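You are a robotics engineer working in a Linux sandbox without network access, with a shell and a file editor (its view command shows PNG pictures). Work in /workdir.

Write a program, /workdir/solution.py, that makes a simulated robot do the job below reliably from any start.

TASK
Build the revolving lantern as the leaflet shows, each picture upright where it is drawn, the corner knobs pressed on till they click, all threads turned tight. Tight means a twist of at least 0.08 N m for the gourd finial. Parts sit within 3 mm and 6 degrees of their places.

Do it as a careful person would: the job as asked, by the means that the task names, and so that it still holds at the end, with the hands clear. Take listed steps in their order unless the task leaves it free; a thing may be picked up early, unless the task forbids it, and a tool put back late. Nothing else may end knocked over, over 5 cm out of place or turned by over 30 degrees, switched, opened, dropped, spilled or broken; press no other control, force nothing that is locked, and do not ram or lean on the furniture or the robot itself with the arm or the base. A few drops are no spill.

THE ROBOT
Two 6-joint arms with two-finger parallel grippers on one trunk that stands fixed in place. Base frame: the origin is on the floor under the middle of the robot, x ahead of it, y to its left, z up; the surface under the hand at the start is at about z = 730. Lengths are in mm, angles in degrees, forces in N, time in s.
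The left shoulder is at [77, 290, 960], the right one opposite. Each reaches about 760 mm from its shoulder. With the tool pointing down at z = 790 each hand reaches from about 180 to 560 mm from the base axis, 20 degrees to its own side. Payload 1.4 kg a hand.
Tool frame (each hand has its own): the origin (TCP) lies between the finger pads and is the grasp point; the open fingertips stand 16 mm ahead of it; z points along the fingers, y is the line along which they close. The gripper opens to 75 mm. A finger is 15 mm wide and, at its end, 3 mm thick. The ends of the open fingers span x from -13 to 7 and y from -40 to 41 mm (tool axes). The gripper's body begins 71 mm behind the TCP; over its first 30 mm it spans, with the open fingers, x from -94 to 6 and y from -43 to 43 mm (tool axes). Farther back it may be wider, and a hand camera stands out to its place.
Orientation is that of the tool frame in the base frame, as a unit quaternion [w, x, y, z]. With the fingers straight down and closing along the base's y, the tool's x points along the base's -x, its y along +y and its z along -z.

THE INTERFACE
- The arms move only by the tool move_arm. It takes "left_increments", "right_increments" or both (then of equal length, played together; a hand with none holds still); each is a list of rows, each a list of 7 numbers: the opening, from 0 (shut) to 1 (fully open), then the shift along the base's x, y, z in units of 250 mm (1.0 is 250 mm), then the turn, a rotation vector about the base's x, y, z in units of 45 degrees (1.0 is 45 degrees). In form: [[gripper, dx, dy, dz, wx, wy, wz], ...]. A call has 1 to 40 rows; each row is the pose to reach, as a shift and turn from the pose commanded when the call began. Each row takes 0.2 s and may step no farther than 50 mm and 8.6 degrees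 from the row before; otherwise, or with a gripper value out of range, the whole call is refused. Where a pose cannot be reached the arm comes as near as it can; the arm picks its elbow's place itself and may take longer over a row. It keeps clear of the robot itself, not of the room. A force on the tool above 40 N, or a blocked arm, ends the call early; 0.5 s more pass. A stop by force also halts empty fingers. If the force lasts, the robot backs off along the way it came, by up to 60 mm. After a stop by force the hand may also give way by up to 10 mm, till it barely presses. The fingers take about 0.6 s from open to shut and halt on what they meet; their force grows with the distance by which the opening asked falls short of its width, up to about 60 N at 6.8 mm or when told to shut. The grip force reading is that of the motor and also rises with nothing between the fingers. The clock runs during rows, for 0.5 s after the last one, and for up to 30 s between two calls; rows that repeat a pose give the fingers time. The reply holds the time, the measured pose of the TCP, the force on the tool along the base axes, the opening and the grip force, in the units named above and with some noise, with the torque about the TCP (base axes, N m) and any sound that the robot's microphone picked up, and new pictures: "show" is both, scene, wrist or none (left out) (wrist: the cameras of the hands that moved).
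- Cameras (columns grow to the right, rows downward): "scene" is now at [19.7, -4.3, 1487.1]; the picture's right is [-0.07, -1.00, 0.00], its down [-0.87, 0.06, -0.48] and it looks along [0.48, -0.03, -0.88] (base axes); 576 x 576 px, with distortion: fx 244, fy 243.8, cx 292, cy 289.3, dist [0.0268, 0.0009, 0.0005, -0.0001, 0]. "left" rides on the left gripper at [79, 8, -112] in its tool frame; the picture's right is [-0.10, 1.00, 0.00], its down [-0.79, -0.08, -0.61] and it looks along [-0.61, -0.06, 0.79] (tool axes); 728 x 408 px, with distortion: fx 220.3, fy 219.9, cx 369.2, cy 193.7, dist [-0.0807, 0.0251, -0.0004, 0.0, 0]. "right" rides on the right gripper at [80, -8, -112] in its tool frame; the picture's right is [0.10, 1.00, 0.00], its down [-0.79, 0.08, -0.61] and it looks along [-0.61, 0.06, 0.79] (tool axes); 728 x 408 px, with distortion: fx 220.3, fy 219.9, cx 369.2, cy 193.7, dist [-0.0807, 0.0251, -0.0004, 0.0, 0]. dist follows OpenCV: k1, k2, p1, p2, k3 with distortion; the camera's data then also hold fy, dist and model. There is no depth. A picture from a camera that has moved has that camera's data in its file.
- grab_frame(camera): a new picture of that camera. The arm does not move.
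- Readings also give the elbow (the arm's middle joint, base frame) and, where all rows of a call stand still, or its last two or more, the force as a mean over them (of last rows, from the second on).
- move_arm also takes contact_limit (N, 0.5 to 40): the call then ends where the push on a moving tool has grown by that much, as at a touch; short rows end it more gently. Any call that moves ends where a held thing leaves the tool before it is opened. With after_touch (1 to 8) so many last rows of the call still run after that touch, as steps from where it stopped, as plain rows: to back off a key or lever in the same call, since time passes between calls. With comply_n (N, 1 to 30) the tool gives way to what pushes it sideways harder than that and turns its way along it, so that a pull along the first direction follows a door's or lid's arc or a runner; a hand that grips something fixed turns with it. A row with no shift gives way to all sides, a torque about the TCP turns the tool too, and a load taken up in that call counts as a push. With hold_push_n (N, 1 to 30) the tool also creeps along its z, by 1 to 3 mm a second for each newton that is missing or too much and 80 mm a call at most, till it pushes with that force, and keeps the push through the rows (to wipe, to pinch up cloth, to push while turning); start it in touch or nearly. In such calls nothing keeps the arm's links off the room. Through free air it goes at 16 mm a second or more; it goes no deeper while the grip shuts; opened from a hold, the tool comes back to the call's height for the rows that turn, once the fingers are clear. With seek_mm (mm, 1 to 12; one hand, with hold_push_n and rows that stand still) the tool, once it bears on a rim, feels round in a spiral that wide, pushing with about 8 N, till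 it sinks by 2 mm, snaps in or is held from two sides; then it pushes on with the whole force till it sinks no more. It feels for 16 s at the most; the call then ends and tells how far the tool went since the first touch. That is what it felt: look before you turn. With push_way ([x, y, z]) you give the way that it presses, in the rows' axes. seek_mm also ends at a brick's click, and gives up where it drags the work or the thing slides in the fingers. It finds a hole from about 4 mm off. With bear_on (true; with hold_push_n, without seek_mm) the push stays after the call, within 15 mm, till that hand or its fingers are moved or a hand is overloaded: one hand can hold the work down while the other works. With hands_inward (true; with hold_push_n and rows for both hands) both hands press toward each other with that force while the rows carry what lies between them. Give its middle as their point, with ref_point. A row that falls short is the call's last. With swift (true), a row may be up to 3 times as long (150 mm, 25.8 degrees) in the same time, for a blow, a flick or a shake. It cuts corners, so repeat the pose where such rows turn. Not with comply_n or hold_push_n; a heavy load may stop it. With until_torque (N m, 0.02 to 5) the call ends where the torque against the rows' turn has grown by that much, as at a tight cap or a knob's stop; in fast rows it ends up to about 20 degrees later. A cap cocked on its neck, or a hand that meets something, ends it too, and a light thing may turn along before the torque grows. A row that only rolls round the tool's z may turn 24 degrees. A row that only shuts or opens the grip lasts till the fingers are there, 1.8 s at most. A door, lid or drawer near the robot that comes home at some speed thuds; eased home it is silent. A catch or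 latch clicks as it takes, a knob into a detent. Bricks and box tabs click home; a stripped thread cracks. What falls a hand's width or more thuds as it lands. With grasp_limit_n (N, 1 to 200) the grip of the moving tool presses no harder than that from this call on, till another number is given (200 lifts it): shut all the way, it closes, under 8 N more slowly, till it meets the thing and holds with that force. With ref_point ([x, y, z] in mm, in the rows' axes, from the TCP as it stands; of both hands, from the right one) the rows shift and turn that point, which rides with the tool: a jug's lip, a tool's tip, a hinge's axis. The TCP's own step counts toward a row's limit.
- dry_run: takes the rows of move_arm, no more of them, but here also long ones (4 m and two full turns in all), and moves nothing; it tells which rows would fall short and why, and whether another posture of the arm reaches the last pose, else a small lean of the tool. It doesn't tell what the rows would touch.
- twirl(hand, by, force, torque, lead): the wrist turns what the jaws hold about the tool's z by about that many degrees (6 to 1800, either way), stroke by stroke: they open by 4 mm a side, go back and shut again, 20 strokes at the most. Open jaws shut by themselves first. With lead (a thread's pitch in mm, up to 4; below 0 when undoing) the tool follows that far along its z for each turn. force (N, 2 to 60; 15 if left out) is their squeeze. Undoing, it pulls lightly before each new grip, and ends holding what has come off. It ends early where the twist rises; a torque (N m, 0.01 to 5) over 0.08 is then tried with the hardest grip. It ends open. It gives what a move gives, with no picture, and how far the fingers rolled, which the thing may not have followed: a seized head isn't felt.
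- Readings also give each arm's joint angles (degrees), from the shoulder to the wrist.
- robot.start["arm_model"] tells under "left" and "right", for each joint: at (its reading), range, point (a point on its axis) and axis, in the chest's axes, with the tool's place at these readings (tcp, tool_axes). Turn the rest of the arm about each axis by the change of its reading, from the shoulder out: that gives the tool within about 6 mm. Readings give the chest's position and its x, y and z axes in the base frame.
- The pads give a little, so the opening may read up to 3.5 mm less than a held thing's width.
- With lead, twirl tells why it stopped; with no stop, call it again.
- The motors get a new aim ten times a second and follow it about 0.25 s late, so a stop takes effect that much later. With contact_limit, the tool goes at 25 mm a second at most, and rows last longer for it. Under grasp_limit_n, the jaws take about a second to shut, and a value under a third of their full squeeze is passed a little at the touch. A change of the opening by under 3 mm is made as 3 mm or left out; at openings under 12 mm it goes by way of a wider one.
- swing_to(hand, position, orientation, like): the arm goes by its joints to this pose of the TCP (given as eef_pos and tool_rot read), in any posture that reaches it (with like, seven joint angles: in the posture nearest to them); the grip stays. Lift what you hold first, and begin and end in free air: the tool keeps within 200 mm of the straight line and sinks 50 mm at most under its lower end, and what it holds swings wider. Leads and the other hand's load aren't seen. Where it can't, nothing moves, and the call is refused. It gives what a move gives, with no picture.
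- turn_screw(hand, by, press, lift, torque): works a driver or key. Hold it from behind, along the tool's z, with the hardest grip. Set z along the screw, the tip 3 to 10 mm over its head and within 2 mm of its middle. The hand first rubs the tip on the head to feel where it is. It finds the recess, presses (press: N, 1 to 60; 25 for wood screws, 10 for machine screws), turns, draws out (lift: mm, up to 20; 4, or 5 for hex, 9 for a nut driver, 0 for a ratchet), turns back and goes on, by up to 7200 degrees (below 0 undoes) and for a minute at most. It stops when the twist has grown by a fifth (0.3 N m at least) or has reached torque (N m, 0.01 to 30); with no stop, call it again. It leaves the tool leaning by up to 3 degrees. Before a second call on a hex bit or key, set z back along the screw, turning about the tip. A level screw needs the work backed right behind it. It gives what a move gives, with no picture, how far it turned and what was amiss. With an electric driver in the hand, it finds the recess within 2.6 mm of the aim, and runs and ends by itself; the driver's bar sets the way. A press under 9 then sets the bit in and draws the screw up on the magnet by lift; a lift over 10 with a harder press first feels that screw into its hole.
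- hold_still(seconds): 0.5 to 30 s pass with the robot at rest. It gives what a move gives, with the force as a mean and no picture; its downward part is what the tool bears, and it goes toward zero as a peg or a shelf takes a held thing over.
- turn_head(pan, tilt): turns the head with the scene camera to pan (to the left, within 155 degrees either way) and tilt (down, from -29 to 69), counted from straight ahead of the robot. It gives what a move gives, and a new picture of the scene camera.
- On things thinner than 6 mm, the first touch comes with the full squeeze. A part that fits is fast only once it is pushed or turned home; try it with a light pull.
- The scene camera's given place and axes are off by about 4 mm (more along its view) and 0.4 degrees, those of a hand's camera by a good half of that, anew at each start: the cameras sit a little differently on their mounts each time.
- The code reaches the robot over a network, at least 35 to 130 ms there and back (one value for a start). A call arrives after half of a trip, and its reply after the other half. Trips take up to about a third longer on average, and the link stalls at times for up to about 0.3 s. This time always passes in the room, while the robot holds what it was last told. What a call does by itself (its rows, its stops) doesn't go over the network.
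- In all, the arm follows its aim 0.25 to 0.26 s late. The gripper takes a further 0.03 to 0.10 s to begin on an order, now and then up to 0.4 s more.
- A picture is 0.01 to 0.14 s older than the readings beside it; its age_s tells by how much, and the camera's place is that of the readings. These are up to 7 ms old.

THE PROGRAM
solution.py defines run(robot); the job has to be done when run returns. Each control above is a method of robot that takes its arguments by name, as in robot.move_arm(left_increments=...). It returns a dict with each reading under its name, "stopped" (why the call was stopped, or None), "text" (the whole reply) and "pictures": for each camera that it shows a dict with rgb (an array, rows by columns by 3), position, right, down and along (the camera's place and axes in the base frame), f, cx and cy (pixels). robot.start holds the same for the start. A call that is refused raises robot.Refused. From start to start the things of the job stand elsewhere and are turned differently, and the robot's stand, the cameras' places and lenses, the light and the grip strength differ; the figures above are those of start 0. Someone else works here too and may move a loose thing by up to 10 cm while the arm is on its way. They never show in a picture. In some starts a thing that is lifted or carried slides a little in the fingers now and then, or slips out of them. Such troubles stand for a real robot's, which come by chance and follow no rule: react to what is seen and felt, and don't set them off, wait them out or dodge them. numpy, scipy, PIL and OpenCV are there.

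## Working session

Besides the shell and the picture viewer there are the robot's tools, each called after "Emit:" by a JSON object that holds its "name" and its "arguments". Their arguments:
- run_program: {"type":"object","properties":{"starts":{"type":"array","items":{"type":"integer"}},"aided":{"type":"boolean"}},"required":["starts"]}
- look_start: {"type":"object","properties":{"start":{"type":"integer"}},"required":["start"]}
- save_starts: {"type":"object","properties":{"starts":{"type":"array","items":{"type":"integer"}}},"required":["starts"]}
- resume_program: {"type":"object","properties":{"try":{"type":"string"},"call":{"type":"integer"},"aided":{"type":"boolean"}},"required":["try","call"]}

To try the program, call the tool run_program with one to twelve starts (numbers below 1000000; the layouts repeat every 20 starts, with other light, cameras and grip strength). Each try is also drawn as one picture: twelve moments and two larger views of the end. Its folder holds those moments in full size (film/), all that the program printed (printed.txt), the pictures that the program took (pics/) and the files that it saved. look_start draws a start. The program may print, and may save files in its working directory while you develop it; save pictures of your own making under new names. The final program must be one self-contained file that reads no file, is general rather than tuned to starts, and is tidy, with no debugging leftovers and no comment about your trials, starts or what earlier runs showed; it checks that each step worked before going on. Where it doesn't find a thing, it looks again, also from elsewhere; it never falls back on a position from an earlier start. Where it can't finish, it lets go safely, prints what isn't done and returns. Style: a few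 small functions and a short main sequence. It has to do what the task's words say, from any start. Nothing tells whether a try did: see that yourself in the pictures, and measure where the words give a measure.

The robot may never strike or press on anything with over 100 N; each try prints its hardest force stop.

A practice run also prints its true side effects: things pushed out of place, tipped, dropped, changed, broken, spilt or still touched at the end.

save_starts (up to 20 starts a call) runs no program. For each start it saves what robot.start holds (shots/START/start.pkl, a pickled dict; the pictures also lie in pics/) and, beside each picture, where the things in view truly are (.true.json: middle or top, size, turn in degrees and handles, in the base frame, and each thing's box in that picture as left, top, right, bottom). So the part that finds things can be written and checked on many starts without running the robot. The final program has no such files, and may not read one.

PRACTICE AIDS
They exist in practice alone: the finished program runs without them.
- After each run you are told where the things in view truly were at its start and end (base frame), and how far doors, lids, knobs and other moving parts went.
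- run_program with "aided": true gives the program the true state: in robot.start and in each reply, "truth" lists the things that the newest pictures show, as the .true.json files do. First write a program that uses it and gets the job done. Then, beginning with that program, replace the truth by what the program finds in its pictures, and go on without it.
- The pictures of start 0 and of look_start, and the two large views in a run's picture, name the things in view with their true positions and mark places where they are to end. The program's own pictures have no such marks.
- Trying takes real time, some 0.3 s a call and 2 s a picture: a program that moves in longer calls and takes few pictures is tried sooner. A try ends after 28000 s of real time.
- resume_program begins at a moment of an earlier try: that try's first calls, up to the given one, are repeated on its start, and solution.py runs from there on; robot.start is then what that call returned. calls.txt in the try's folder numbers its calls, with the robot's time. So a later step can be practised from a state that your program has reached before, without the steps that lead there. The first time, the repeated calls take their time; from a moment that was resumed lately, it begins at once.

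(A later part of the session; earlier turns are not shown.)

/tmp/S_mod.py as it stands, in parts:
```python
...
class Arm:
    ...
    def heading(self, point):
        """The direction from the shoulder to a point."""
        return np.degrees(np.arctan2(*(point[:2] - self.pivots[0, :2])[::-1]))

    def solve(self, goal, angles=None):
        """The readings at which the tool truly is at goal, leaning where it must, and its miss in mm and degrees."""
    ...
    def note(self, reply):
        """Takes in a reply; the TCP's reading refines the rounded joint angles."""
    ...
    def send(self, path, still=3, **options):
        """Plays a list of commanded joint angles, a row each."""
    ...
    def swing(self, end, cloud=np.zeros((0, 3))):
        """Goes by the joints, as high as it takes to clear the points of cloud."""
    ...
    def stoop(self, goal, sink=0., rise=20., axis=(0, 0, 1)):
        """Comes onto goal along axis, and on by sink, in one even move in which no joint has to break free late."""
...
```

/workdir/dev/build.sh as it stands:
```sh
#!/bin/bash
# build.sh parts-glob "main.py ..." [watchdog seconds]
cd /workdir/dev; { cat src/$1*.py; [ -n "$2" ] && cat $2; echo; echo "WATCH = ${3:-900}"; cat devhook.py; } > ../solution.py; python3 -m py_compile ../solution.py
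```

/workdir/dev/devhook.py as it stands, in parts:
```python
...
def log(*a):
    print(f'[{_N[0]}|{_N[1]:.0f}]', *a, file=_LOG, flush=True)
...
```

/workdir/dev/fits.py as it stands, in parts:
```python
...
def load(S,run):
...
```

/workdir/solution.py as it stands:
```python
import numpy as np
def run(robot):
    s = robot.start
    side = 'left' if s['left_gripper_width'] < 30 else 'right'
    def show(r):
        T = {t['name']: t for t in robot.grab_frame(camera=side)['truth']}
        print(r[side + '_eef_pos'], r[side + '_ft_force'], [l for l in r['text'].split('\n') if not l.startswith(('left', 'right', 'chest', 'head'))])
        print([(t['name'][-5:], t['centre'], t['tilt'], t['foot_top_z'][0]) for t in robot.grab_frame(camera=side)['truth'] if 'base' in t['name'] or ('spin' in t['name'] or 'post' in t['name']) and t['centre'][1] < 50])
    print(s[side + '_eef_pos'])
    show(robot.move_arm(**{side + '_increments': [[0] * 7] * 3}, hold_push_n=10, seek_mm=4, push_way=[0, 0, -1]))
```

```bash
cd /workdir/dev/src; cat g_steps.py h_main.py ../xtruth.py ../devhook.py
```

```text
# ---------------------------------------------------------------- taking and setting a part

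def approach(bench, arm, part, seat, skip):
    """Brings the open hand before the part and looks at it closely. Returns the plan for it."""
    kind = part.kind
    for shift, turn in ((9, 20), (4, 4), (4, 4)):
        usable = (plan for plan in plans(arm, part, seat, bench.cloud(arm, part))[:12]
                  if arm.reaches(arm.series([plan.look, plan.frame @ plan.grip]))
                  and arm.reaches(arm.series([arm.site() @ plan.seat @ at(z=rise) @ plan.grip for rise in (kind.depth + 22, 0)])))
        choice = list(itertools.islice(usable, skip + 1))
        if not choice:
            raise Trouble(f'the {kind.name} is out of reach')
        plan, arm.opening = choice[-1], kind.opening
        log('plan', round(plan.effort), 'pitch', round(np.degrees(np.arccos(-plan.grip[2, 2]))), plan.grip[:3, 3], 'yaws', round(yaw_of(plan.frame)), round(yaw_of(plan.seat)), arm.solve(plan.frame @ plan.grip)[0])
        arm.swing(arm.solve(plan.look)[0], bench.cloud(arm))
        back = inv(arm.tool())
        covers = [(other.kind.shape, back @ other.frame) for other in bench.loose
                  if other is not part and norm(other.frame[:3, 3] - part.frame[:3, 3]) < 160]
        turn = turn if kind.period == 90 and kind.holder.solids else 4 if kind.period > 15 or kind.holder.solids else .01
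        seen, share = locate(arm, arm.photo(), kind.shape + kind.holder, back @ plan.frame,
                             (shift, shift, 1, kind.lean, kind.lean if kind.period < 180 else .2, turn), covers)
        if share < .4:
            raise Trouble(f'the {kind.name} is not where it was')
        part.frame = arm.tool() @ seen
        change = inv(plan.frame) @ part.frame
        if norm(change[:3, 3]) < 12 and (kind.period == 15 or abs(yaw_of(change)) < 6):
            return plan
    raise Trouble(f'the {kind.name} does not stand still')


def holds(arm, kind):
    return max(kind.width - 2.9, 1.2) < arm.width < kind.width + 1.5


def regard(bench, arm, part, lantern=True):
    """Looks at the part in the hand, which may have slid, and at the lantern. Tells whether that was seen."""
    kind, picture = part.kind, arm.photo()
    if not holds(arm, kind):
        raise Trouble(f'the {kind.name} is not in the hand as it should be')
    (kept, share), (slid, better) = (
        locate(arm, picture, kind.front or kind.shape, part.held, sigmas, [(bench.lantern, inv(arm.tool()) @ arm.site())], kind.pinch)
        for sigmas in ((.7, .5, .7, .25, .5, .15), (3, .5, 4, .25, 4, .15)))
    part.held = slid if better > share + .15 else kept
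    arm.load = [(kind.shape, part.held)]
    return lantern and arm.sight(picture, bench.lantern, arm.load, drift=.7)


def take(bench, arm, part, grip):
    """Grips the part and lifts it off its place."""
    kind, goal = part.kind, part.frame @ grip
    arm.stoop(goal, rise=70, axis=-goal[:3, 2])
    log('at grip', (inv(goal) @ arm.tool())[:3, 3], turn_of(inv(goal) @ arm.tool()))
    width = arm.grip(0, grasp_limit_n=kind.squeeze)
    log('gripped', kind.name, width, arm.reply[arm.side + '_gripper_force'], (inv(goal) @ arm.tool())[:3, 3])
    arm.clicked = False
    if not holds(arm, kind):
        raise Trouble(f'the fingers missed the {kind.name}')
    held = inv(arm.tool()) @ part.frame
    if kind.period > 15:
        held = at(*PINCH) @ pose(turn=turn_of(inv(held @ grip)) * (1, 0, 1)) @ at(*-np.array(PINCH)) @ held
    part.held = at(y=-carry(held, carry(grip, PINCH))[1]) @ held
    arm.move(at(z=25) @ goal, 6)
    regard(bench, arm, part, lantern=False)


def insert(bench, arm, part, seat):
    """Sets the held part into its seat, as far as it goes without force."""
    kind, sink = part.kind, min(part.kind.depth - part.kind.proud, 36)

    def goal(rise):
        return arm.site() @ at(z=rise) @ seat @ inv(part.held)

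    def height():
        miss = inv(arm.site() @ seat) @ arm.tool() @ part.held
        log('height', miss[:3, 3], turn_of(miss), arm.reply[arm.side + '_ft_force'])
        return miss[2, 3]

    if kind.peek:
        aside = unit(arm.pivots[0] * (0, 1, 0)) * kind.peek
        arm.swing(arm.solve(at(*aside) @ goal(kind.depth + 40))[0], bench.cloud(arm))
        if not regard(bench, arm, part):
            raise Trouble('the lantern is not where it was')
    arm.swing(arm.solve(goal(kind.depth + kind.skirt + 26))[0], bench.cloud(arm))
    if not regard(bench, arm, part, not kind.peek) and not kind.peek:
        log('unseen')
    if kind.skirt:
        arm.move(goal(kind.depth + 26), 8)
    for _ in range(4):
        aimed = goal(kind.depth + 6)
        arm.stoop(aimed)
        drift = carry(arm.tool() @ part.held, (0, 0, kind.skirt)) - carry(aimed @ part.held, (0, 0, kind.skirt))
        regard(bench, arm, part, not kind.peek)
        log('hover', drift)
        arm.stoop(at(*-.3 * drift[:2]) @ goal(kind.depth), sink + 3, rise=24)
        if kind.depth - sink > kind.proud and height() < kind.depth - sink + 5:
            arm.move(goal(-3), 8, free=False)
        if height() < kind.proud + 3.5:
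            return
        regard(bench, arm, part, not kind.peek)
        log('STUCK')
        arm.move(at(z=kind.depth + 14 - height()) @ arm.tool(), 5)
    raise Trouble(f'the {kind.name} does not go into its seat')


def withdraw(arm, opening, rise=60.):
    """Eases the arm, opens the fingers and draws them off upward."""
    arm.follow([arm.read], free=False)
    arm.load = []
    arm.grip(max(opening, arm.opening))
    arm.move(at(z=rise) @ arm.tool(), 8)


def let_go(arm, part):
    withdraw(arm, part.kind.width + 12, 30)
    part.held = None


def put_back(bench, arm, part):
    """Returns the held part to the place it came from."""
    goal = part.frame @ inv(part.held)
    arm.swing(arm.solve(at(z=30) @ goal)[0], bench.cloud(arm))
    arm.stoop(at(z=12) @ goal, 14)
    let_go(arm, part)


def press_home(bench, arm, part, seat):
    """Presses the held knob down, harder each time, until it clicks."""
    arm.grip(0, grasp_limit_n=60)
    for force in (11, 15, 19, 23, 27, 31):
        with contextlib.suppress(Trouble):
            arm.press(part.held[:3, 3], (force - 5, force - 2, force))
        log('press', force, (inv(arm.site() @ seat) @ arm.tool() @ part.held)[:3, 3], arm.reply[arm.side + '_ft_force'])
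        if arm.clicked:
            break
    arm.press(part.held[:3, 3], (force * .5, 0))
    if not arm.clicked:
        raise Trouble('the knob did not click')


def screw_home(bench, arm, part, seat):
    """Turns the finial down, stroke by stroke, until the twist stays well over what is asked."""
    kind, twists, rise = part.kind, [], part.kind.proud

    def roll():
        return wrap(yaw_of(arm.tool() @ DOWN) - arm.heading(arm.site()[:3, 3]))

    def goal(turn=0.):
        return at(*(arm.site() @ seat)[:3, 3], yaw_of(arm.tool() @ part.held) + turn) @ at(z=rise) @ inv(part.held)

    def swivel(turn, force=0.):
        path = arm.series([goal(share) for share in np.linspace(0, turn, int(abs(turn) / 6) + 2)[1:]], arm.read)
        arm.follow([arm.loaded(angles, force) for angles in path], free=not force, still=2)

    for stroke in range(20):
        for _ in range(12):
            if roll() < -80:
                break
            rising = len(twists) > 6 and max(twists[-2:]) > np.median(twists) + .07
            swivel(max(-15 if rising else -60, -92 - roll()), 3 if stroke else 5)
            twists.append(arm.reply[arm.side + '_ft_torque'][2])
            log('twist', round(roll()), twists[-1], arm.width, (inv(arm.site() @ seat) @ arm.tool() @ part.held)[:3, 3], arm.reply[arm.side + '_ft_force'])
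            if len(twists) > 9 and sum(twist > np.median(twists) + .095 for twist in twists[-5:]) >= 3:
                return
        arm.follow([arm.read], free=False)
        arm.grip(kind.width + 14)
        part.held = inv(aim((-2, 0, kind.pinch), 0))
        swivel(90 - roll())
        picture = arm.photo()
        arm.sight(picture, bench.lantern, [(kind.shape, part.held)], drift=2)
        seen, share = locate(arm, picture, kind.shape, inv(arm.tool()) @ goal() @ part.held, (.4, .4, 1.5, .1, .1, .01))
        rise = np.clip((inv(arm.site() @ seat) @ arm.tool() @ seen)[2, 3], 0, kind.proud)
        log('finial', round(rise, 1), seen[:3, 3] - part.held[:3, 3])
        if norm((seen - part.held)[:2, 3]) > 1.5 or abs((seen - part.held)[2, 3]) > 3:
            arm.stoop(goal(), rise=10)
        if abs(arm.grip(0, grasp_limit_n=22) - kind.width) > 2.5:
            raise Trouble('the finial is off its stud')
    raise Trouble('the finial does not get tight')


def inspect(bench, arm, part, seat):
    """Looks whether the part that was let go stands in its seat."""
    arm.move(arm.tool() @ at(z=-50))
    picture, shape = arm.photo(), part.kind.shape
    arm.sight(picture, bench.lantern, [(shape, inv(arm.tool()) @ arm.site() @ seat)], drift=1)
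    site = inv(arm.tool()) @ arm.site()
    seen, share = locate(arm, picture, shape, site @ seat, (1, 1, 3, 1, 1, 1), [(bench.lantern, site)])
    miss = inv(site @ seat) @ seen
    log('inspect', part.kind.name, round(share, 2), miss[:3, 3], turn_of(miss))


# ---------------------------------------------------------------- the base

FAR_VIEWS = ((0, 15, 190, 0), (45, 15, 160, 10), (-50, 15, 160, -10))
NEAR_VIEWS = ((-10, 25, 140, 0), (60, 0, 80, 10), (-75, 0, 100, -10))


def handy_site(picture, base):
    """A free place on the table where both arms reach the lantern well."""
    picture.free[:] = 1
    picture.claim(Shape([(block(90, 90, -24, 0), None)]), base)
    points = grid(TABLE)
    pixels = picture.pixels(carry(inv(picture.eye), points))
    hues = np.diff(np.log(cv2.blur(picture.colours(pixels), (3, 3)) + 10))
    under = look_up(picture.free, pixels) < .5
    around = ~under & (norm(points[..., :2] - base[:2, 3]) < 125)
    bare = under | (norm(hues - np.median(hues[around], 0)) < .09)
    room = 5 * cv2.distanceTransform(cv2.medianBlur(bare.astype('u1'), 3), cv2.DIST_L2, 5)
    cost = norm(points[..., :2] - HANDY) + 10 * np.maximum(100 - room, 0)
    return points.reshape(-1, 3)[cost.argmin(), :2]


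def shift_base(bench, arm, place):
    """Lifts the base by the bridge between its wells, takes it to a place, and turns it as far as the arm can."""
    site, options = arm.site(), []
    yaw = yaw_of(site)
    for side, pitch, whole, share in itertools.product((0, 180), (0, 15, -15, 30), (-yaw, np.copysign(360, yaw) - yaw), (1, .7, .4, 0)):
        grip, turn = aim((0, 0, -1), side, pitch), whole * share
        stops = [at(*site[:2, 3], DECK, yaw), at(*site[:2, 3], DECK + 22, yaw)]
        stops += [at(*place, DECK + 22, yaw + step) for step in np.linspace(0, turn, 6)] + [at(*place, DECK, yaw + turn)]
        if abs(turn) < 230:
            cost = effort(arm, [stop @ grip for stop in stops], np.zeros((0, 3)), 30, 15) + abs(pitch) / 3 + abs(turn) / 20
            options.append((cost + (share < 1) * (60 + abs(wrap(yaw + turn)) / 4), grip, stops))
    for cost, grip, stops in sorted(options, key=lambda option: option[0])[:8]:
        if arm.reaches(arm.series([stop @ grip for stop in stops])):
            break
    log('shift', round(cost), 'pitch', round(np.degrees(np.arccos(-grip[2, 2]))), round(yaw), '->', round(yaw_of(stops[-1])), place)
    arm.opening = 50
    arm.swing(arm.solve(at(z=60) @ site @ grip)[0], bench.cloud(arm))
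    if not arm.sight(arm.photo(), BASE, drift=1):
        raise Trouble('the base is not where it was')
    arm.stoop(arm.site() @ grip, rise=50)
    width = arm.grip(0, grasp_limit_n=40)
    log('base width', width)
    if abs(width - 26.5) < 2.5:
        path = []
        for before, after in zip(stops, stops[1:]):
            count = int(max(norm((after - before)[:3, 3]) / (4 if after[2, 3] != before[2, 3] else 15), abs(yaw_of(inv(before) @ after)) / 6)) + 1
            for share in np.arange(1, count + 1) / count:
                path.append(at(*(before + (after - before) * share)[:3, 3], yaw_of(before) + yaw_of(inv(before) @ after) * share) @ grip)
        arm.follow(arm.series(path, arm.read), free=False)
        log('carried', arm.width, (inv(stops[-1]) @ arm.tool() @ inv(grip))[:3, 3], arm.reply[arm.side + '_ft_force'])
        arm.expect(arm.tool() @ inv(grip), 3, 3)
    withdraw(arm, 48, 80)
    if not arm.sight(arm.photo(), BASE):
        raise Trouble('the base is not where it was put')


def set_base(bench):
    """Puts the base where both arms reach it, its plate to the far side, and lets both learn their errors on it."""
    left, right = bench.arms
    for _ in range(4):
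        try:
            place = handy_site(bench.find_lantern(), right.site())
            bench.learn(right, FAR_VIEWS)
            for _ in range(4):
                if norm(right.site()[:2, 3] - place) > 20 or abs(yaw_of(right.site())) > 6:
                    shift_base(bench, right, place)
            bench.learn(right, NEAR_VIEWS)
            left.expect(right.site(), 4, 1)
            bench.learn(left, FAR_VIEWS + NEAR_VIEWS)
            return
        except Trouble as trouble:
            log('TROUBLE', trouble)
            withdraw(bench.busy, 48)
    raise Trouble('the base cannot be put in place')


# ---------------------------------------------------------------- the job

STEPS = [*(('candle', at(*well, -12)) for well in WELLS), ('spindle', at(z=-12)), ('drum', at(z=34)), ('wheel', at(z=98)),
         *(('post', at(x, y, -12)) for y in (-60, 60) for x in (60, -60)),
         ('star panel', at(60, 0, 0, 90)), ('lotus panel', at(0, -60)), ('moon panel', at(-60, 0, 0, 90)), ('carp panel', at(0, 60)),
         ('roof', at(z=126)), *(('knob', at(x, y, 134)) for y in (60, -60) for x in (-60, 60)), ('finial', at(z=148))]
FASTEN = {'knob': press_home, 'finial': screw_home}


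def install(bench, steps):
    """Does the first of the steps; after a hitch it looks afresh where things are."""
    (name, seat), part = steps[0], None
    log('=====', name)
    for attempt in range(5):
        try:
            if part is None or part.held is None:
                part = min((part for part in bench.loose if part.kind.name == name), key=lambda part: part.frame[0, 3])
                arm, kind = bench.nearest(part.frame[:3, 3]), part.kind
                if bench.busy is not arm or attempt:
                    bench.watch(arm)
                plan = approach(bench, arm, part, seat, attempt // 2)
                take(bench, arm, part, plan.grip)
            insert(bench, arm, part, plan.seat)
            if name in FASTEN:
                FASTEN[name](bench, arm, part, plan.seat)
            let_go(arm, part)
            inspect(bench, arm, part, plan.seat)
            bench.loose.remove(part)
            bench.lantern += kind.shape.moved(plan.seat, kind.traced)
            return
        except Trouble as trouble:
            log('TROUBLE', trouble)
        if part.held is not None and holds(arm, kind):
            arm.move(at(z=40) @ arm.tool(), 8)
            bench.find_lantern()
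            bench.watch(arm)
        else:
            part.held = None
            withdraw(arm, kind.opening)
            bench.find_lantern()
            bench.survey([name for name, _ in steps])
    raise Trouble(f'the {name} cannot be fitted')


def run(robot):
    bench, steps = Bench(robot), list(STEPS)
    set_base(bench)
    bench.survey([name for name, _ in steps])
    while steps:
        install(bench, steps)
        steps.pop(0)
    bench.park()


NAMES = {'tin candle': 'candle', 'lantern spindle': 'spindle', 'paper shadow drum': 'drum', 'foil vane wheel': 'wheel', 'bamboo post': 'post',
         'lantern roof': 'roof', 'corner knob': 'knob', 'gourd finial': 'finial', 'red star panel': 'star panel', 'yellow carp panel': 'carp panel',
         'blue moon panel': 'moon panel', 'green lotus panel': 'lotus panel'}
def identify(pictures, bench, names):
    _pk.dump([(p.rgb.round().clip(0, 255).astype('u1'), p.focal, p.middle, p.dist, p.eye) for p in pictures], open(f'survey{_N[0]}.pkl', 'wb'))
    seen, rng = [], np.random.default_rng(1)
    _pk.dump((_TRUTH[-len(pictures):], names, bench.arms[1].site()), open(f'survey{_N[0]}.true.pkl', 'wb'))
    for call, t, truth in _TRUTH[::-1][:len(pictures)]:
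        for t in truth:
            if t['name'] in NAMES and norm(t['centre'][:2] - bench.arms[1].site()[:2, 3]) > 100 and not any(n == t['name'] and norm(np.subtract(c, t['centre'])) < 15 for n, c, _ in seen):
                seen.append((t['name'], t['centre'], at(*(t['centre'][:2] + rng.normal(0, 3, 2)), t['foot_top_z'][0], t['yaw'] + rng.normal(0, 3))))
    parts = [Part(KINDS[NAMES[n]], f) for n, c, f in seen]
    log('identified', len(parts), 'of', len(names), 'missing', [n for n in set(names) if sum(p.kind.name == n for p in parts) < names.count(n)])
    if sum(p.kind.name == 'knob' for p in parts) < 4 and names.count('post') == 4:
        parts = [p for p in parts if p.kind.name != 'knob'] + [Part(KINDS['knob'], at(0, -58) @ p.frame) for p in parts if p.kind.name == 'post']
    if not any(p.kind.name == 'finial' for p in parts):
        parts += [Part(KINDS['finial'], at(0, -63) @ p.frame) for p in parts if p.kind.name == 'spindle']
    return parts


# ================= development hooks =================
import os as _os, threading as _th, pickle as _pk, traceback as _tb, time as _time
np.set_printoptions(precision=2, suppress=True, linewidth=220)
_LOG = open('log.txt', 'w')
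_N = [0, 0.]
def log(*a):
    print(f'[{_N[0]}|{_N[1]:.0f}]', *a, file=_LOG, flush=True)
def _bark():
    log('WATCHDOG'); _os._exit(3)
_t = _th.Timer(WATCH, _bark); _t.daemon = True; _t.start()
_find = find; _FITS = []; _FF = open('fits.pkl', 'wb')
def _name(shape):
    return next((n for n, v in globals().items() if v is shape), None) or next((f'FINGERS[{i}]' for i in (0, 1) if FINGERS[i] is shape), shape)
def find(picture, shape, place, spread, covers=(), **k):
    out = _find(picture, shape, place, spread, covers, **k)
    f0 = place(np.zeros(len(spread))); J = np.array([np.r_[(c := inv(f0) @ place(s))[:3, 3], turn_of(c)] for s in .1 * np.eye(len(spread))]) / .1
    nm = _name(shape)
    _FITS.append(dict(call=_N[0], eye=picture.eye, shape=nm if isinstance(nm, str) else 'LANTERN' if len(spread) > 6 else 'PART', solids=[(p.corners, t and t.__name__) for p, t in shape.solids], marks=[(l, t.__name__) for l, t in shape.marks], prior=f0, post=place(out[0]), spread=J.T @ spread @ J, cov=J.T @ out[1] @ J, share=out[2],
                      covers=[(_name(c) if isinstance(_name(c), str) else [p.corners for p in c.pieces], f) for c, f in covers]))
    _pk.dump(_FITS[-1], _FF); _FF.flush()
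    return out
_TRUTH = []
class _Robot:
    def __init__(s, r): s._r = r; s.start = r.start; s.Refused = r.Refused
    def __getattr__(s, n):
        f = getattr(s._r, n)
        def call(*a, **k):
            r = f(*a, **k); _N[0] += 1; _N[1] = r.get('t', _N[1])
            if r.get('truth') and r.get('pictures'): _TRUTH.append((_N[0], _N[1], r['truth'])); _pk.dump(_TRUTH, open('truth.pkl', 'wb'))
            extra = [l for l in r.get('text', '').split('\n') if l and not any(l.startswith(p) for p in ('t:', 'left_', 'right_', 'chest', 'head pan', 'left joints', 'right joints')) and n != 'grab_frame']
            if n == 'dry_run' and 'short' not in r['text']: extra = []
            if extra: log('   TEXT', n, ' | '.join(extra)[:400])
            return r
        return call
_run = run
def run(robot):
    t0 = _time.time()
    try:
        _run(_Robot(robot))
    except Exception:
        log(_tb.format_exc()); print(_tb.format_exc().split(chr(10))[-2][-90:])
    log('real', _time.time() - t0, 'cpu', _time.process_time())
```

```bash
cd /workdir/dev; cat tr.py t25.py viz.py lg.sh; ls ../runs | tail -30; ./lg.sh 030 3 "swing|stoop|sight|locate" | tail -70
```

```text
"""tr.py run start name-substring call0 call1: true poses relative to the base (lantern frame)"""
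import sys,pickle,numpy as np
T=pickle.load(open(f'/workdir/runs/{sys.argv[1]}_start{sys.argv[2]}/truth.pkl','rb'));B=None;last=None
for call,t,tr in T:
    B=next((x for x in tr if x['name']=='lantern base'),B)
    if not int(sys.argv[4])<=call<=int(sys.argv[5]): continue
    a=np.radians(B['yaw']-90);R=np.array([[np.cos(a),np.sin(a)],[-np.sin(a),np.cos(a)]])
    o=[f"{(R@(np.array(x['centre'][:2])-B['centre'][:2])).round(1)} z{x['foot_top_z'][0]-754:.0f} yaw{x['yaw']-B['yaw']+90:.0f} tilt{x['tilt']}" for x in tr if sys.argv[3] in x['name'] and (len(sys.argv)>6 or np.hypot(*(np.array(x['centre'][:2])-B['centre'][:2]))<110)]
    if o and (o,B['centre'])!=last: print(call,B['centre'][:2],B['yaw'],' | '.join(o))
    last=o,B['centre']
"""t25.py cols size run:call,call ... : both fits of a call in one picture, cropped round the part's foot"""
import viz,fits,sys,numpy as np,cv2
S=viz.module('abcdefgh');ims=[];sz=int(sys.argv[2])
for a in sys.argv[3:]:
    run,idx=a.split(':');F=fits.load(S,run)
    for i in idx.split(','):
        fs=[f for f in F if f['call']==int(i)];P=fits.pic(S,fs[0]);part=fs[0];lan=[f for f in fs if f['shape'] in('LANTERN','BASE')]
        items=[(fits.shape_of(S,f),f['post'],fits.covers(S,f) if f is part else []) for f in [part]+lan[:1]]
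        im=viz.overlay(S,P,items,size=(sz,sz),text=f"{run[4:]} {i} "+' '.join(f"{f['share']:.2f}" for f in fs));ims.append(im)
        c=P.pixels(part['post'][:3,3]);h=22;U,V=np.meshgrid(np.linspace(c[0]+h,c[0]-h,sz//2),np.linspace(c[1]+h,c[1]-h,sz//2))
        z=P.colours(np.stack([U,V],-1))[:,:,::-1].clip(0,255).astype('u1').copy()
        for (sh,fr,cov),col in zip(items,((0,255,0),(255,255,0))):
            for u in P.pixels(S.carry(fr,sh.samples(P,fr,cov,1.5)[0])):
                p=(c+h-u)/(2*h)*(sz//2-1);cv2.circle(z,(int(p[0]*16),int(p[1]*16)),14,col,-1,cv2.LINE_AA,4)
        im[-z.shape[0]:,-z.shape[1]:]=z
viz.sheet(ims,int(sys.argv[1]))
import cv2,numpy as np,json
def loadpic(path):
    d=json.load(open(path.replace('.png','.json')));d['rgb']=cv2.imread(path)[:,:,::-1].copy();return d
def overlay(S,pic,items,sc=3,size=None,pad=12,text='',edges=True):
    """items: (shape,frame,covers)"""
    U=[];M=[]
    for sh,fr,cov in items:
        P,W,T=sh.samples(pic,fr,cov)
        if not len(P): continue
        u,n=S.normals(pic,fr,P,W);U.append(u)
        for t in set(T):
            k=T==t;d,w=pic.edges(u[k],n[k],t,1.5);M+=[(a,b,c) for a,b,c in zip(u[k],d,w)]
    if not U: U=[np.array([[0,0],pic.size])]
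    U=np.vstack(U);lo=np.maximum(U.min(0)-pad,0).astype(int);hi=np.minimum(U.max(0)+pad,pic.size).astype(int)
    if size: sc=min(size[0]/(hi[0]-lo[0]),size[1]/(hi[1]-lo[1]))
    im=np.ascontiguousarray(pic.rgb[lo[1]:hi[1],lo[0]:hi[0],::-1].clip(0,255).astype('u1'))
    im=cv2.resize(im,None,fx=sc,fy=sc,interpolation=cv2.INTER_CUBIC)
    for u,d,w in M:
        c=(255,0,255) if w<.25 else (0,255,0) if abs(d)<.4 else (255,255,0) if d<0 else (0,255,255)
        p=((u-lo+.5)*sc-.5);cv2.circle(im,(int(p[0]*16),int(p[1]*16)),16,c,-1,cv2.LINE_AA,4)
    if pic.size[0]!=pic.size[1]: im=cv2.rotate(im,cv2.ROTATE_180)
    if size:
        o=np.zeros((size[1]+1,size[0]+1,3),'u1');o[:im.shape[0],:im.shape[1]]=im;im=o
    cv2.putText(im,text,(2,12),0,.42,(0,0,0),3);cv2.putText(im,text,(2,12),0,.42,(255,255,255),1)
    return im
def sheet(ims,cols,out='/tmp/a.png'):
    H=max(i.shape[0] for i in ims);W=max(i.shape[1] for i in ims);rows=-(-len(ims)//cols)
    o=np.zeros((H*rows,W*min(cols,len(ims)),3),np.uint8)
    for k,i in enumerate(ims): o[k//cols*H:k//cols*H+i.shape[0],k%cols*W:k%cols*W+i.shape[1]]=i
    cv2.imwrite(out,o)
def module(*parts):
    import types,glob,os
    import sys;m=types.ModuleType("S");m.log=lambda *a:None;sys.modules["S"]=m;d=os.path.dirname(os.path.abspath(__file__))
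    src=''.join(open(f).read() for f in sorted(glob.glob(d+'/src/*.py')) if not parts or os.path.basename(f)[0] in parts[0])
    open('/tmp/S_mod.py','w').write(src);exec(compile(src,'/tmp/S_mod.py','exec'),m.__dict__);return m
#!/bin/bash
# lg.sh run start [grep -v pattern]
cut -c1-${W:-190} /workdir/runs/$1_start$2/log.txt | sed 's/\(sight [a-z]* [0-9.]*\) \[.* \([-0-9.]\+ \+[-0-9.]\+ \+[-0-9.]\+\) *\]/\1 \2/' | grep -v "joints allow\|^ \|^$\|Traceback" | grep -v "${3:-zzzz}" | sed 's/  */ /g'
020_start0
021_start0
022_start0
023_start0
024_start0
025_start0
026_start0
027_start0
029_start0
029_start1
029_start10
029_start11
029_start2
029_start3
029_start4
029_start5
029_start6
029_start7
029_start8
029_start9
030_start1
030_start11
030_start13
030_start3
030_start4
030_start5
030_start7
030_start9
031_start1
032_start3
[209|407] hover [ 1.83 -0.33 3.87]
[210|412] height [-0.08 -0.24 1.73] [ 0.27 -0.21 0.18] [0.6, -0.5, 5.7]
[215|420] sight left 1.0 351.68 -62.28 -1.09
[215|420] locate 0.94 [-0.04 0.44 -0.58 0.34 0.18 -0.13]
[215|420] inspect post 0.94 [-0.04 0.44 -0.58] [ 0.34 0.18 -0.13]
[215|420] ===== post
[217|420] plan 2 pitch 20 [ -1.2 0. 117.14] yaws 0 -90 [ 13.41 18.84 110.74 29.52 94.82 10.33]
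[217|420] swing left 18 19 966 26
[219|427] locate 0.8 [-4.21 -0.71 -0.42 0.7 -0.36 -1.95]
[220|431] stoop [ 1 1 1 -1 1 1] [-0.12 -0.13 0.26 -0.04 0.05 -0.29]
[220|431] at grip [-1.08 -1.44 -0.01] [ 0.1 -0.08 -0.31]
[221|434] gripped post 17.4 35.3 [-0.65 -0.52 0.77]
[223|436] locate 0.78 [ 0.34 -0.3 -0.02 -0.27 -0.05 0. ]
[223|436] locate 0.81 [ 2.22 -0.42 -2.58 -0.27 -0.05 0.01]
[223|436] swing left 21 22 1029 34
[225|446] locate 0.85 [ 0.08 -0.12 -0.11 0.11 -0.05 -0.02]
[225|446] locate 0.85 [ 0.48 -0.15 -0.18 0.13 0.09 -0.01]
[225|446] sight left 0.87 352.16 -61.36 -0.52
[226|450] stoop [ 1 1 1 -1 1 1] [ 0.12 0.36 0.14 -0.19 -0.24 0.44]
[227|450] locate 0.88 [ 0.19 -0.07 0.22 -0. 0.24 -0.01]
[227|450] locate 0.89 [ 1.43 -0.16 -0.33 0.04 0.79 -0.01]
[227|450] sight left 0.91 349.49 -62.81 -1.11
[227|450] hover [ 1.01 -0.99 3.44]
[228|454] height [ 0.07 2.55 13.1 ] [ 0.45 -0.47 0.71] [2.2, -1.7, 10.7]
[229|454] locate 0.88 [-0.18 -0.05 -0.22 -0.08 0.5 -0.02]
[229|454] locate 0.88 [ 1.43 -0.15 -0.85 -0.04 1.32 -0.02]
[229|454] sight left 0.92 349.58 -62.56 -1.21
[229|454] STUCK
[229|454] height [ 1.2 0.56 13.55] [ 0.32 -0.17 0.52] [2.2, -1.7, 10.7]
[231|460] stoop [ 1 1 1 -1 1 1] [ 0.11 0.23 0.26 -0.27 -0.07 0.1 ]
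[232|460] locate 0.89 [-0.01 -0.02 -0.03 0.07 0.29 -0.03]
[232|460] locate 0.89 [ 1.53 -0.13 -0.82 0.11 0.95 -0.02]
[232|460] sight left 0.86 348.79 -62.82 -1.05
[232|460] hover [ 0.49 -0.77 2.94]
[233|464] height [ 3.24 1.55 12.5 ] [ 0.43 -0.61 0.33] [1.6, -3.2, 11.1]
[234|464] locate 0.9 [-0.69 -0.03 -0.13 -0.08 1.04 -0.02]
[234|464] locate 0.91 [ 0.91 -0.11 -0.54 -0.04 2.2 -0.02]
[234|464] sight left 0.89 348.88 -62.7 -1.34
[234|464] STUCK
[234|464] height [ 1.89 0.96 12.93] [0.27 0.28 0.6 ] [1.6, -3.2, 11.1]
[236|470] stoop [ 1 1 1 -1 1 1] [ 0.06 0.15 -0.03 0.19 -0.04 0.18]
[237|470] locate 0.91 [-0.06 0.03 0.13 0.02 0.43 -0.02]
[237|470] locate 0.91 [ 1.74 -0.1 -0.42 0.09 1.45 -0.02]
[237|470] sight left 0.91 348.13 -63.17 -1.29
[237|470] hover [-0.49 -1.33 -0.12]
[238|474] height [ 6.97 -0.87 12.39] [ 0.11 -1.26 0.3 ] [1.4, -2.3, 10.6]
[239|474] locate 0.86 [ 0.06 -0.11 0.29 -0.33 0.36 -0. ]
[239|474] locate 0.88 [ 0.79 -0.15 -0.15 -0.06 5.45 -0.01]
[239|474] sight left 0.83 348.13 -63.12 -1.44
[239|474] STUCK
[239|474] height [ 7.12 -2.18 12.77] [-0.31 -0.98 0.41] [1.4, -2.3, 10.6]
[241|480] stoop [ 1 1 1 -1 1 1] [-0.15 -0.29 -0.6 0.23 0.79 0.01]
[242|480] locate 0.84 [-0.67 0.24 -0.39 0.26 0.9 -0.01]
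[242|480] locate 0.87 [ 0.64 0.14 -0.62 0.36 2.31 -0.01]
[242|480] sight left 0.34 349.64 -61.65 -0.83
[242|480] hover [-5.95 1.5 -6.27]
[243|485] height [ 4.24 1.43 12.32] [ 0.4 -0.52 0.57] [1.2, -0.9, 9.3]
[244|485] locate 0.82 [-0.08 -0.15 -0.23 -0.23 0.31 0. ]
[244|485] locate 0.91 [ 1.06 -0.2 -0.84 0.02 5.36 -0.01]
[244|485] sight left 0.89 342.94 -60.75 -2.62
[244|485] STUCK
[244|485] height [ 7.91 10.21 12.52] [ 0.47 -0.41 1.84] [1.2, -0.9, 9.3]
[245|488] TROUBLE the post does not go into its seat
[246|491] swing left 22 23 1016 31
[248|498] lantern 0.11 [314.72 -55.7 ] 2.5366295346114436
[248|498] no view [293.87 -26.6 983.51] 0
[248|498] no view [271.66 -31.46 976.05] 0
[248|498] no view [310.83 -34.95 988.49] 0
<run_path>.Trouble: the lantern is not where it was
[248|498] real 411.90873074531555 cpu 56.687984527
```

```bash
cd /workdir/dev; python3 - <<'E'
import pickle
T=pickle.load(open('/workdir/runs/030_start3/truth.pkl','rb'))
for c,t,tr in T:
    if c==229:
        for x in tr: print(x)
E
cat fits.py | head -40; cat ../runs/030_start3/calls.txt | sed -n 225,232p | cut -c1-300; ls ../runs/030_start3 ../runs/030_start3/film
```

```text
{'name': 'lantern base', 'centre': [353.0, -60.0, 742.0], 'size': [150.0, 150.0, 24.0], 'yaw': 89.0, 'tilt': 0, 'foot_top_z': [730.0, 754.0]}
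{'name': 'bamboo post', 'centre': [413.0, -120.0, 822.0], 'size': [18.0, 18.0, 160.0], 'yaw': 179.0, 'tilt': 0, 'foot_top_z': [742.0, 902.0]}
{'name': 'bamboo post', 'centre': [293.0, -122.0, 834.0], 'size': [18.0, 18.0, 160.0], 'yaw': 180.0, 'tilt': 1, 'foot_top_z': [754.0, 914.0]}
{'name': 'bamboo post', 'centre': [497.0, 214.0, 816.0], 'size': [18.0, 18.0, 160.0], 'yaw': -91.0, 'tilt': 0, 'foot_top_z': [736.0, 896.0]}
{'name': 'bamboo post', 'centre': [567.0, 212.0, 816.0], 'size': [18.0, 18.0, 160.0], 'yaw': -91.0, 'tilt': 0, 'foot_top_z': [736.0, 896.0]}
{'name': 'red star panel', 'centre': [427.0, 326.0, 798.0], 'size': [109.0, 3.0, 124.0], 'yaw': -91.0, 'tilt': 2, 'foot_top_z': [736.0, 860.0]}
{'name': 'yellow carp panel', 'centre': [567.0, 322.0, 798.0], 'size': [109.0, 3.0, 124.0], 'yaw': -91.0, 'tilt': 2, 'foot_top_z': [736.0, 860.0]}
{'name': 'blue moon panel', 'centre': [357.0, 328.0, 798.0], 'size': [109.0, 3.0, 124.0], 'yaw': -91.0, 'tilt': 2, 'foot_top_z': [736.0, 860.0]}
{'name': 'green lotus panel', 'centre': [497.0, 324.0, 798.0], 'size': [109.0, 3.0, 124.0], 'yaw': -91.0, 'tilt': 2, 'foot_top_z': [736.0, 860.0]}
{'name': 'tin candle', 'centre': [353.0, -26.0, 755.0], 'size': [38.0, 38.0, 26.0], 'yaw': -30.0, 'tilt': 0, 'foot_top_z': [742.0, 768.0]}
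{'name': 'tin candle', 'centre': [353.0, -92.0, 755.0], 'size': [38.0, 38.0, 26.0], 'yaw': -92.0, 'tilt': 0, 'foot_top_z': [742.0, 768.0]}
{'name': 'lantern spindle', 'centre': [353.0, -59.0, 803.0], 'size': [12.0, 12.0, 122.0], 'yaw': -39.0, 'tilt': 0, 'foot_top_z': [742.0, 864.0]}
{'name': 'paper shadow drum', 'centre': [354.0, -59.0, 820.0], 'size': [81.0, 81.0, 64.0], 'yaw': -121.0, 'tilt': 0, 'foot_top_z': [788.0, 852.0]}
{'name': 'foil vane wheel', 'centre': [353.0, -59.0, 860.0], 'size': [80.0, 80.0, 17.0], 'yaw': -91.0, 'tilt': 0, 'foot_top_z': [852.0, 869.0]}
{'name': 'lantern roof', 'centre': [533.0, -445.0, 751.0], 'size': [150.0, 150.0, 30.0], 'yaw': -90.0, 'tilt': 0, 'foot_top_z': [736.0, 766.0]}
{'name': 'corner knob', 'centre': [355.0, 160.0, 747.0], 'size': [18.0, 18.0, 23.0], 'yaw': -91.0, 'tilt': 0, 'foot_top_z': [736.0, 759.0]}
"""helpers to look at recorded fits"""
import sys,glob,json,pickle,os,numpy as np,cv2,viz
np.set_printoptions(precision=2,suppress=True,linewidth=200)
def shape_of(S,n):
    if isinstance(n,dict):
        if n['shape'] not in ('LANTERN','PART'): return eval(n['shape'],vars(S))
        return S.Shape([(S.Piece(c),t and getattr(S,t)) for c,t in n['solids']],[(l,getattr(S,t)) for l,t in n['marks']])
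    return eval(n,vars(S)) if isinstance(n,str) else S.Shape([(S.Piece(c),None) for c in n])
def stream(f):
    f=open(f,'rb');out=[]
    while True:
        try: x=pickle.load(f)
        except EOFError: return out
        out+=x if isinstance(x,list) else [x]
def load(S,run):
    d=sorted(glob.glob(f'/workdir/runs/{run}*'),key=len)[0];F=stream(d+'/fits.pkl');pics=[]
    for j in sorted(glob.glob(d+'/pics/*.json')):
        if '.true' in j: continue
        pics.append((np.array(json.load(open(j))['position']),j.replace('.json','.png')))
    casts={}
    for f in F:
        f['file']=min(pics,key=lambda p:np.linalg.norm(p[0]-f['eye'][:3,3]))[1];f['run']=os.path.basename(d)
        cam=f['file'].split('_')[-1][:-4]
        if cam not in casts: casts[cam]=S.colour_cast(viz.loadpic(sorted(glob.glob(d+f'/pics/*_{cam}.png'))[0]))
        f['cast']=casts[cam]
    return F
def pic(S,f): return S.Picture(viz.loadpic(f['file']),f['cast'])
def covers(S,f): return [(shape_of(S,n),fr) for n,fr in f['covers']]
def refit(S,f,shape=None,key='prior',scale=1):
    shape=shape or shape_of(S,f);P=pic(S,f);place=lambda x:f[key]@S.pose(x[:3],x[3:])
    x,c,sh=S.find(P,shape,place,f['spread']*scale**2+1e-6*np.eye(6),covers(S,f));return P,place(x),x,c,sh
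def profile(S,P,frame,half,z0,z1,sc=8,text='',gain=1.,shape=None):
    eye=S.inv(frame)[:3,3];u=S.unit(np.cross((0,0,1.),eye));U,Z=np.meshgrid(np.arange(-half,half,1/sc),np.arange(z1,z0,-1/sc))
    im=(P.colours(P.pixels(S.carry(frame,U[...,None]*u+Z[...,None]*np.array((0,0,1.)))))*gain)[:,:,::-1].clip(0,255).astype('u1').copy()
    step=5 if sc>=5 else 10
    for z in range(int(np.ceil(z0/step))*step,int(z1),step):
        r=int((z1-z)*sc);im[min(r,len(im)-1),::6]=(0,255,255);cv2.putText(im,str(z),(0,r),0,.35,(0,255,255))
    for x in range(-int(half/step)*step,int(half),step): im[::6,int((x+half)*sc)]=(0,255,255) if x else (255,0,255)
    cv2.putText(im,text+f' el{np.degrees(np.arctan2(eye[2]-(z0+z1)/2,np.hypot(*eye[:2]))):.0f}',(25,10),0,.4,(255,255,255));return im
if __name__=='__main__':
225 445.6 s grab_frame
226 449.6 s move_arm
227 449.6 s grab_frame
228 453.7 s move_arm
229 453.7 s grab_frame
230 456.6 s move_arm
231 459.6 s move_arm
232 459.7 s grab_frame
../runs/030_start3:
calls.txt
film
film.png
fits.pkl
log.txt
pics
printed.txt
solution.py
survey153.pkl
survey153.true.pkl
survey66.pkl
survey66.true.pkl
truth.pkl

../runs/030_start3/film:
00_0s.png
01_23s.png
02_58s.png
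03_90s.png
04_113s.png
05_141s.png
06_175s.png
07_224s.png
08_267s.png
09_345s.png
10_431s.png
11_498s.png
```

```bash
cd /workdir/dev; cat > x12.py <<'E'
def run(robot):
    arm = Arm(robot, 'right'); rng = np.random.default_rng(0)
    p = np.array((350, -55, 880.)); goal = aim(p, arm.heading(p), 20)
    arm.swing(arm.solve(goal)[0])
    end = arm.solve(goal, arm.read)[0]
    up = arm.solve(at(z=4) @ goal, end)[0]
    rate = end - up; ways = np.where(rate < -.06, -1, 1); log('rate', rate, end)
    def shake(): arm.send([end - 5 * rate + rng.uniform(-2, 2, 6)], still=1)
    lead0 = arm.lead.copy(); out = []
    for k in range(6):
        shake(); arm.lead = lead0.copy(); arm.stoop(goal); out.append(arm.read - arm.sent)
    log('stoop', np.mean(out, 0), np.std(out, 0))
    for dmin, n, scale in ((.15, 10, 1), (.3, 6, 1), (.6, 5, 1), (1., 4, 2), (.15, 12, .4)):
        d = ways * np.maximum(np.abs(rate) * scale, dmin); out = []
        for k in range(6):
            shake(); e = end + rng.uniform(-.3, .3, 6)
            arm.send([e - n * d - ways * (FRICTION + .3)] * 2 + [e - i * d + ways * FRICTION for i in range(n - 1, -1, -1)])
            out.append(arm.read - arm.sent)
        log('style', dmin, n, scale, np.mean(out, 0), np.std(out, 0))
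    for k in range(4):
        r = arm.read.copy(); arm.note(robot.hold_still(seconds=3)); log('wait', arm.read - r)
    for step in (.05, .1, .2):
        for k in range(10):
            arm.send([arm.sent + ways * step], still=2); log('step', step, (arm.sent - arm.read) * ways)
    for k in range(20):
        arm.send([arm.sent - ways * .2], still=2); log('back', (arm.sent - arm.read) * ways)
E
./build.sh '[a-h]' x12.py 600
```

```text
(no output)
```

Emit:
{"name": "run_program", "arguments": {"starts": [1,3]}}

```text
start 1: the program ran to its end; ended at 223 s after 127 calls; force stops 0; side effects: none; picture: runs/033_start1/film.png
truly, at the start (base frame, mm): lantern base middle [352.0, -119.0, 742.0], turned -6.0 degrees; bamboo post middle [249.0, 195.0, 816.0], turned -92.0 degrees; bamboo post middle [319.0, 193.0, 816.0], turned -92.0 degrees; bamboo post middle [389.0, 191.0, 816.0], turned -92.0 degrees; bamboo post middle [459.0, 189.0, 816.0], turned -92.0 degrees; red star panel middle [321.0, 303.0, 798.0], turned -92.0 degrees; yellow carp panel middle [461.0, 299.0, 798.0], turned -92.0 degrees; blue moon panel middle [255.0, 305.0, 798.0], turned -92.0 degrees; green lotus panel middle [391.0, 301.0, 798.0], turned -92.0 degrees; tin candle middle [260.0, -290.0, 749.0], turned -90.0 degrees; tin candle middle [260.0, -365.0, 749.0], turned -90.0 degrees; lantern spindle middle [260.0, -430.0, 797.0], turned -90.0 degrees; paper shadow drum middle [470.0, -300.0, 768.0], turned -90.0 degrees; foil vane wheel middle [357.0, -300.0, 744.0], turned -90.0 degrees; lantern roof middle [433.0, -445.0, 751.0], turned -90.0 degrees; corner knob middle [248.0, 137.0, 747.0], turned -92.0 degrees
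truly, at the end (base frame, mm): lantern base middle [352.0, -119.0, 742.0], turned -6.0 degrees; bamboo post middle [249.0, 195.0, 816.0], turned -92.0 degrees; bamboo post middle [319.0, 193.0, 816.0], turned -92.0 degrees; bamboo post middle [389.0, 191.0, 816.0], turned -92.0 degrees; bamboo post middle [459.0, 189.0, 816.0], turned -92.0 degrees; red star panel middle [321.0, 303.0, 798.0], turned -92.0 degrees; yellow carp panel middle [461.0, 299.0, 798.0], turned -92.0 degrees; blue moon panel middle [255.0, 305.0, 798.0], turned -92.0 degrees; green lotus panel middle [391.0, 301.0, 798.0], turned -92.0 degrees; tin candle middle [260.0, -290.0, 749.0], turned -90.0 degrees; tin candle middle [260.0, -365.0, 749.0], turned -90.0 degrees; lantern spindle middle [260.0, -430.0, 797.0], turned -90.0 degrees; paper shadow drum middle [470.0, -300.0, 768.0], turned -90.0 degrees; foil vane wheel middle [357.0, -300.0, 744.0], turned -90.0 degrees; lantern roof middle [433.0, -445.0, 751.0], turned -90.0 degrees; corner knob middle [248.0, 137.0, 747.0], turned -92.0 degrees

start 3: the program ran to its end; ended at 224 s after 127 calls; force stops 0; side effects: none; picture: runs/033_start3/film.png
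truly, at the start (base frame, mm): lantern base middle [521.0, -14.0, 742.0], turned 98.0 degrees; bamboo post middle [357.0, 218.0, 816.0], turned -91.0 degrees; bamboo post middle [427.0, 216.0, 816.0], turned -91.0 degrees; bamboo post middle [497.0, 214.0, 816.0], turned -91.0 degrees; bamboo post middle [567.0, 212.0, 816.0], turned -91.0 degrees; red star panel middle [427.0, 326.0, 798.0], turned -91.0 degrees; yellow carp panel middle [567.0, 322.0, 798.0], turned -91.0 degrees; blue moon panel middle [357.0, 328.0, 798.0], turned -91.0 degrees; green lotus panel middle [497.0, 324.0, 798.0], turned -91.0 degrees; tin candle middle [360.0, -290.0, 749.0], turned -90.0 degrees; tin candle middle [360.0, -365.0, 749.0], turned -90.0 degrees; lantern spindle middle [360.0, -430.0, 797.0], turned -90.0 degrees; paper shadow drum middle [570.0, -300.0, 768.0], turned -90.0 degrees; foil vane wheel middle [457.0, -300.0, 744.0], turned -90.0 degrees; lantern roof middle [533.0, -445.0, 751.0], turned -90.0 degrees; corner knob middle [355.0, 160.0, 747.0], turned -91.0 degrees
truly, at the end (base frame, mm): lantern base middle [521.0, -14.0, 742.0], turned 98.0 degrees; bamboo post middle [357.0, 218.0, 816.0], turned -91.0 degrees; bamboo post middle [427.0, 216.0, 816.0], turned -91.0 degrees; bamboo post middle [497.0, 214.0, 816.0], turned -91.0 degrees; bamboo post middle [567.0, 212.0, 816.0], turned -91.0 degrees; red star panel middle [427.0, 326.0, 798.0], turned -91.0 degrees; yellow carp panel middle [567.0, 322.0, 798.0], turned -91.0 degrees; blue moon panel middle [357.0, 328.0, 798.0], turned -91.0 degrees; green lotus panel middle [497.0, 324.0, 798.0], turned -91.0 degrees; tin candle middle [360.0, -290.0, 749.0], turned -90.0 degrees; tin candle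 middle [360.0, -365.0, 749.0], turned -90.0 degrees; lantern spindle middle [360.0, -430.0, 797.0], turned -90.0 degrees; paper shadow drum middle [570.0, -300.0, 768.0], turned -90.0 degrees; foil vane wheel middle [457.0, -300.0, 744.0], turned -90.0 degrees; lantern roof middle [533.0, -445.0, 751.0], turned -90.0 degrees; corner knob middle [355.0, 160.0, 747.0], turned -91.0 degrees
```

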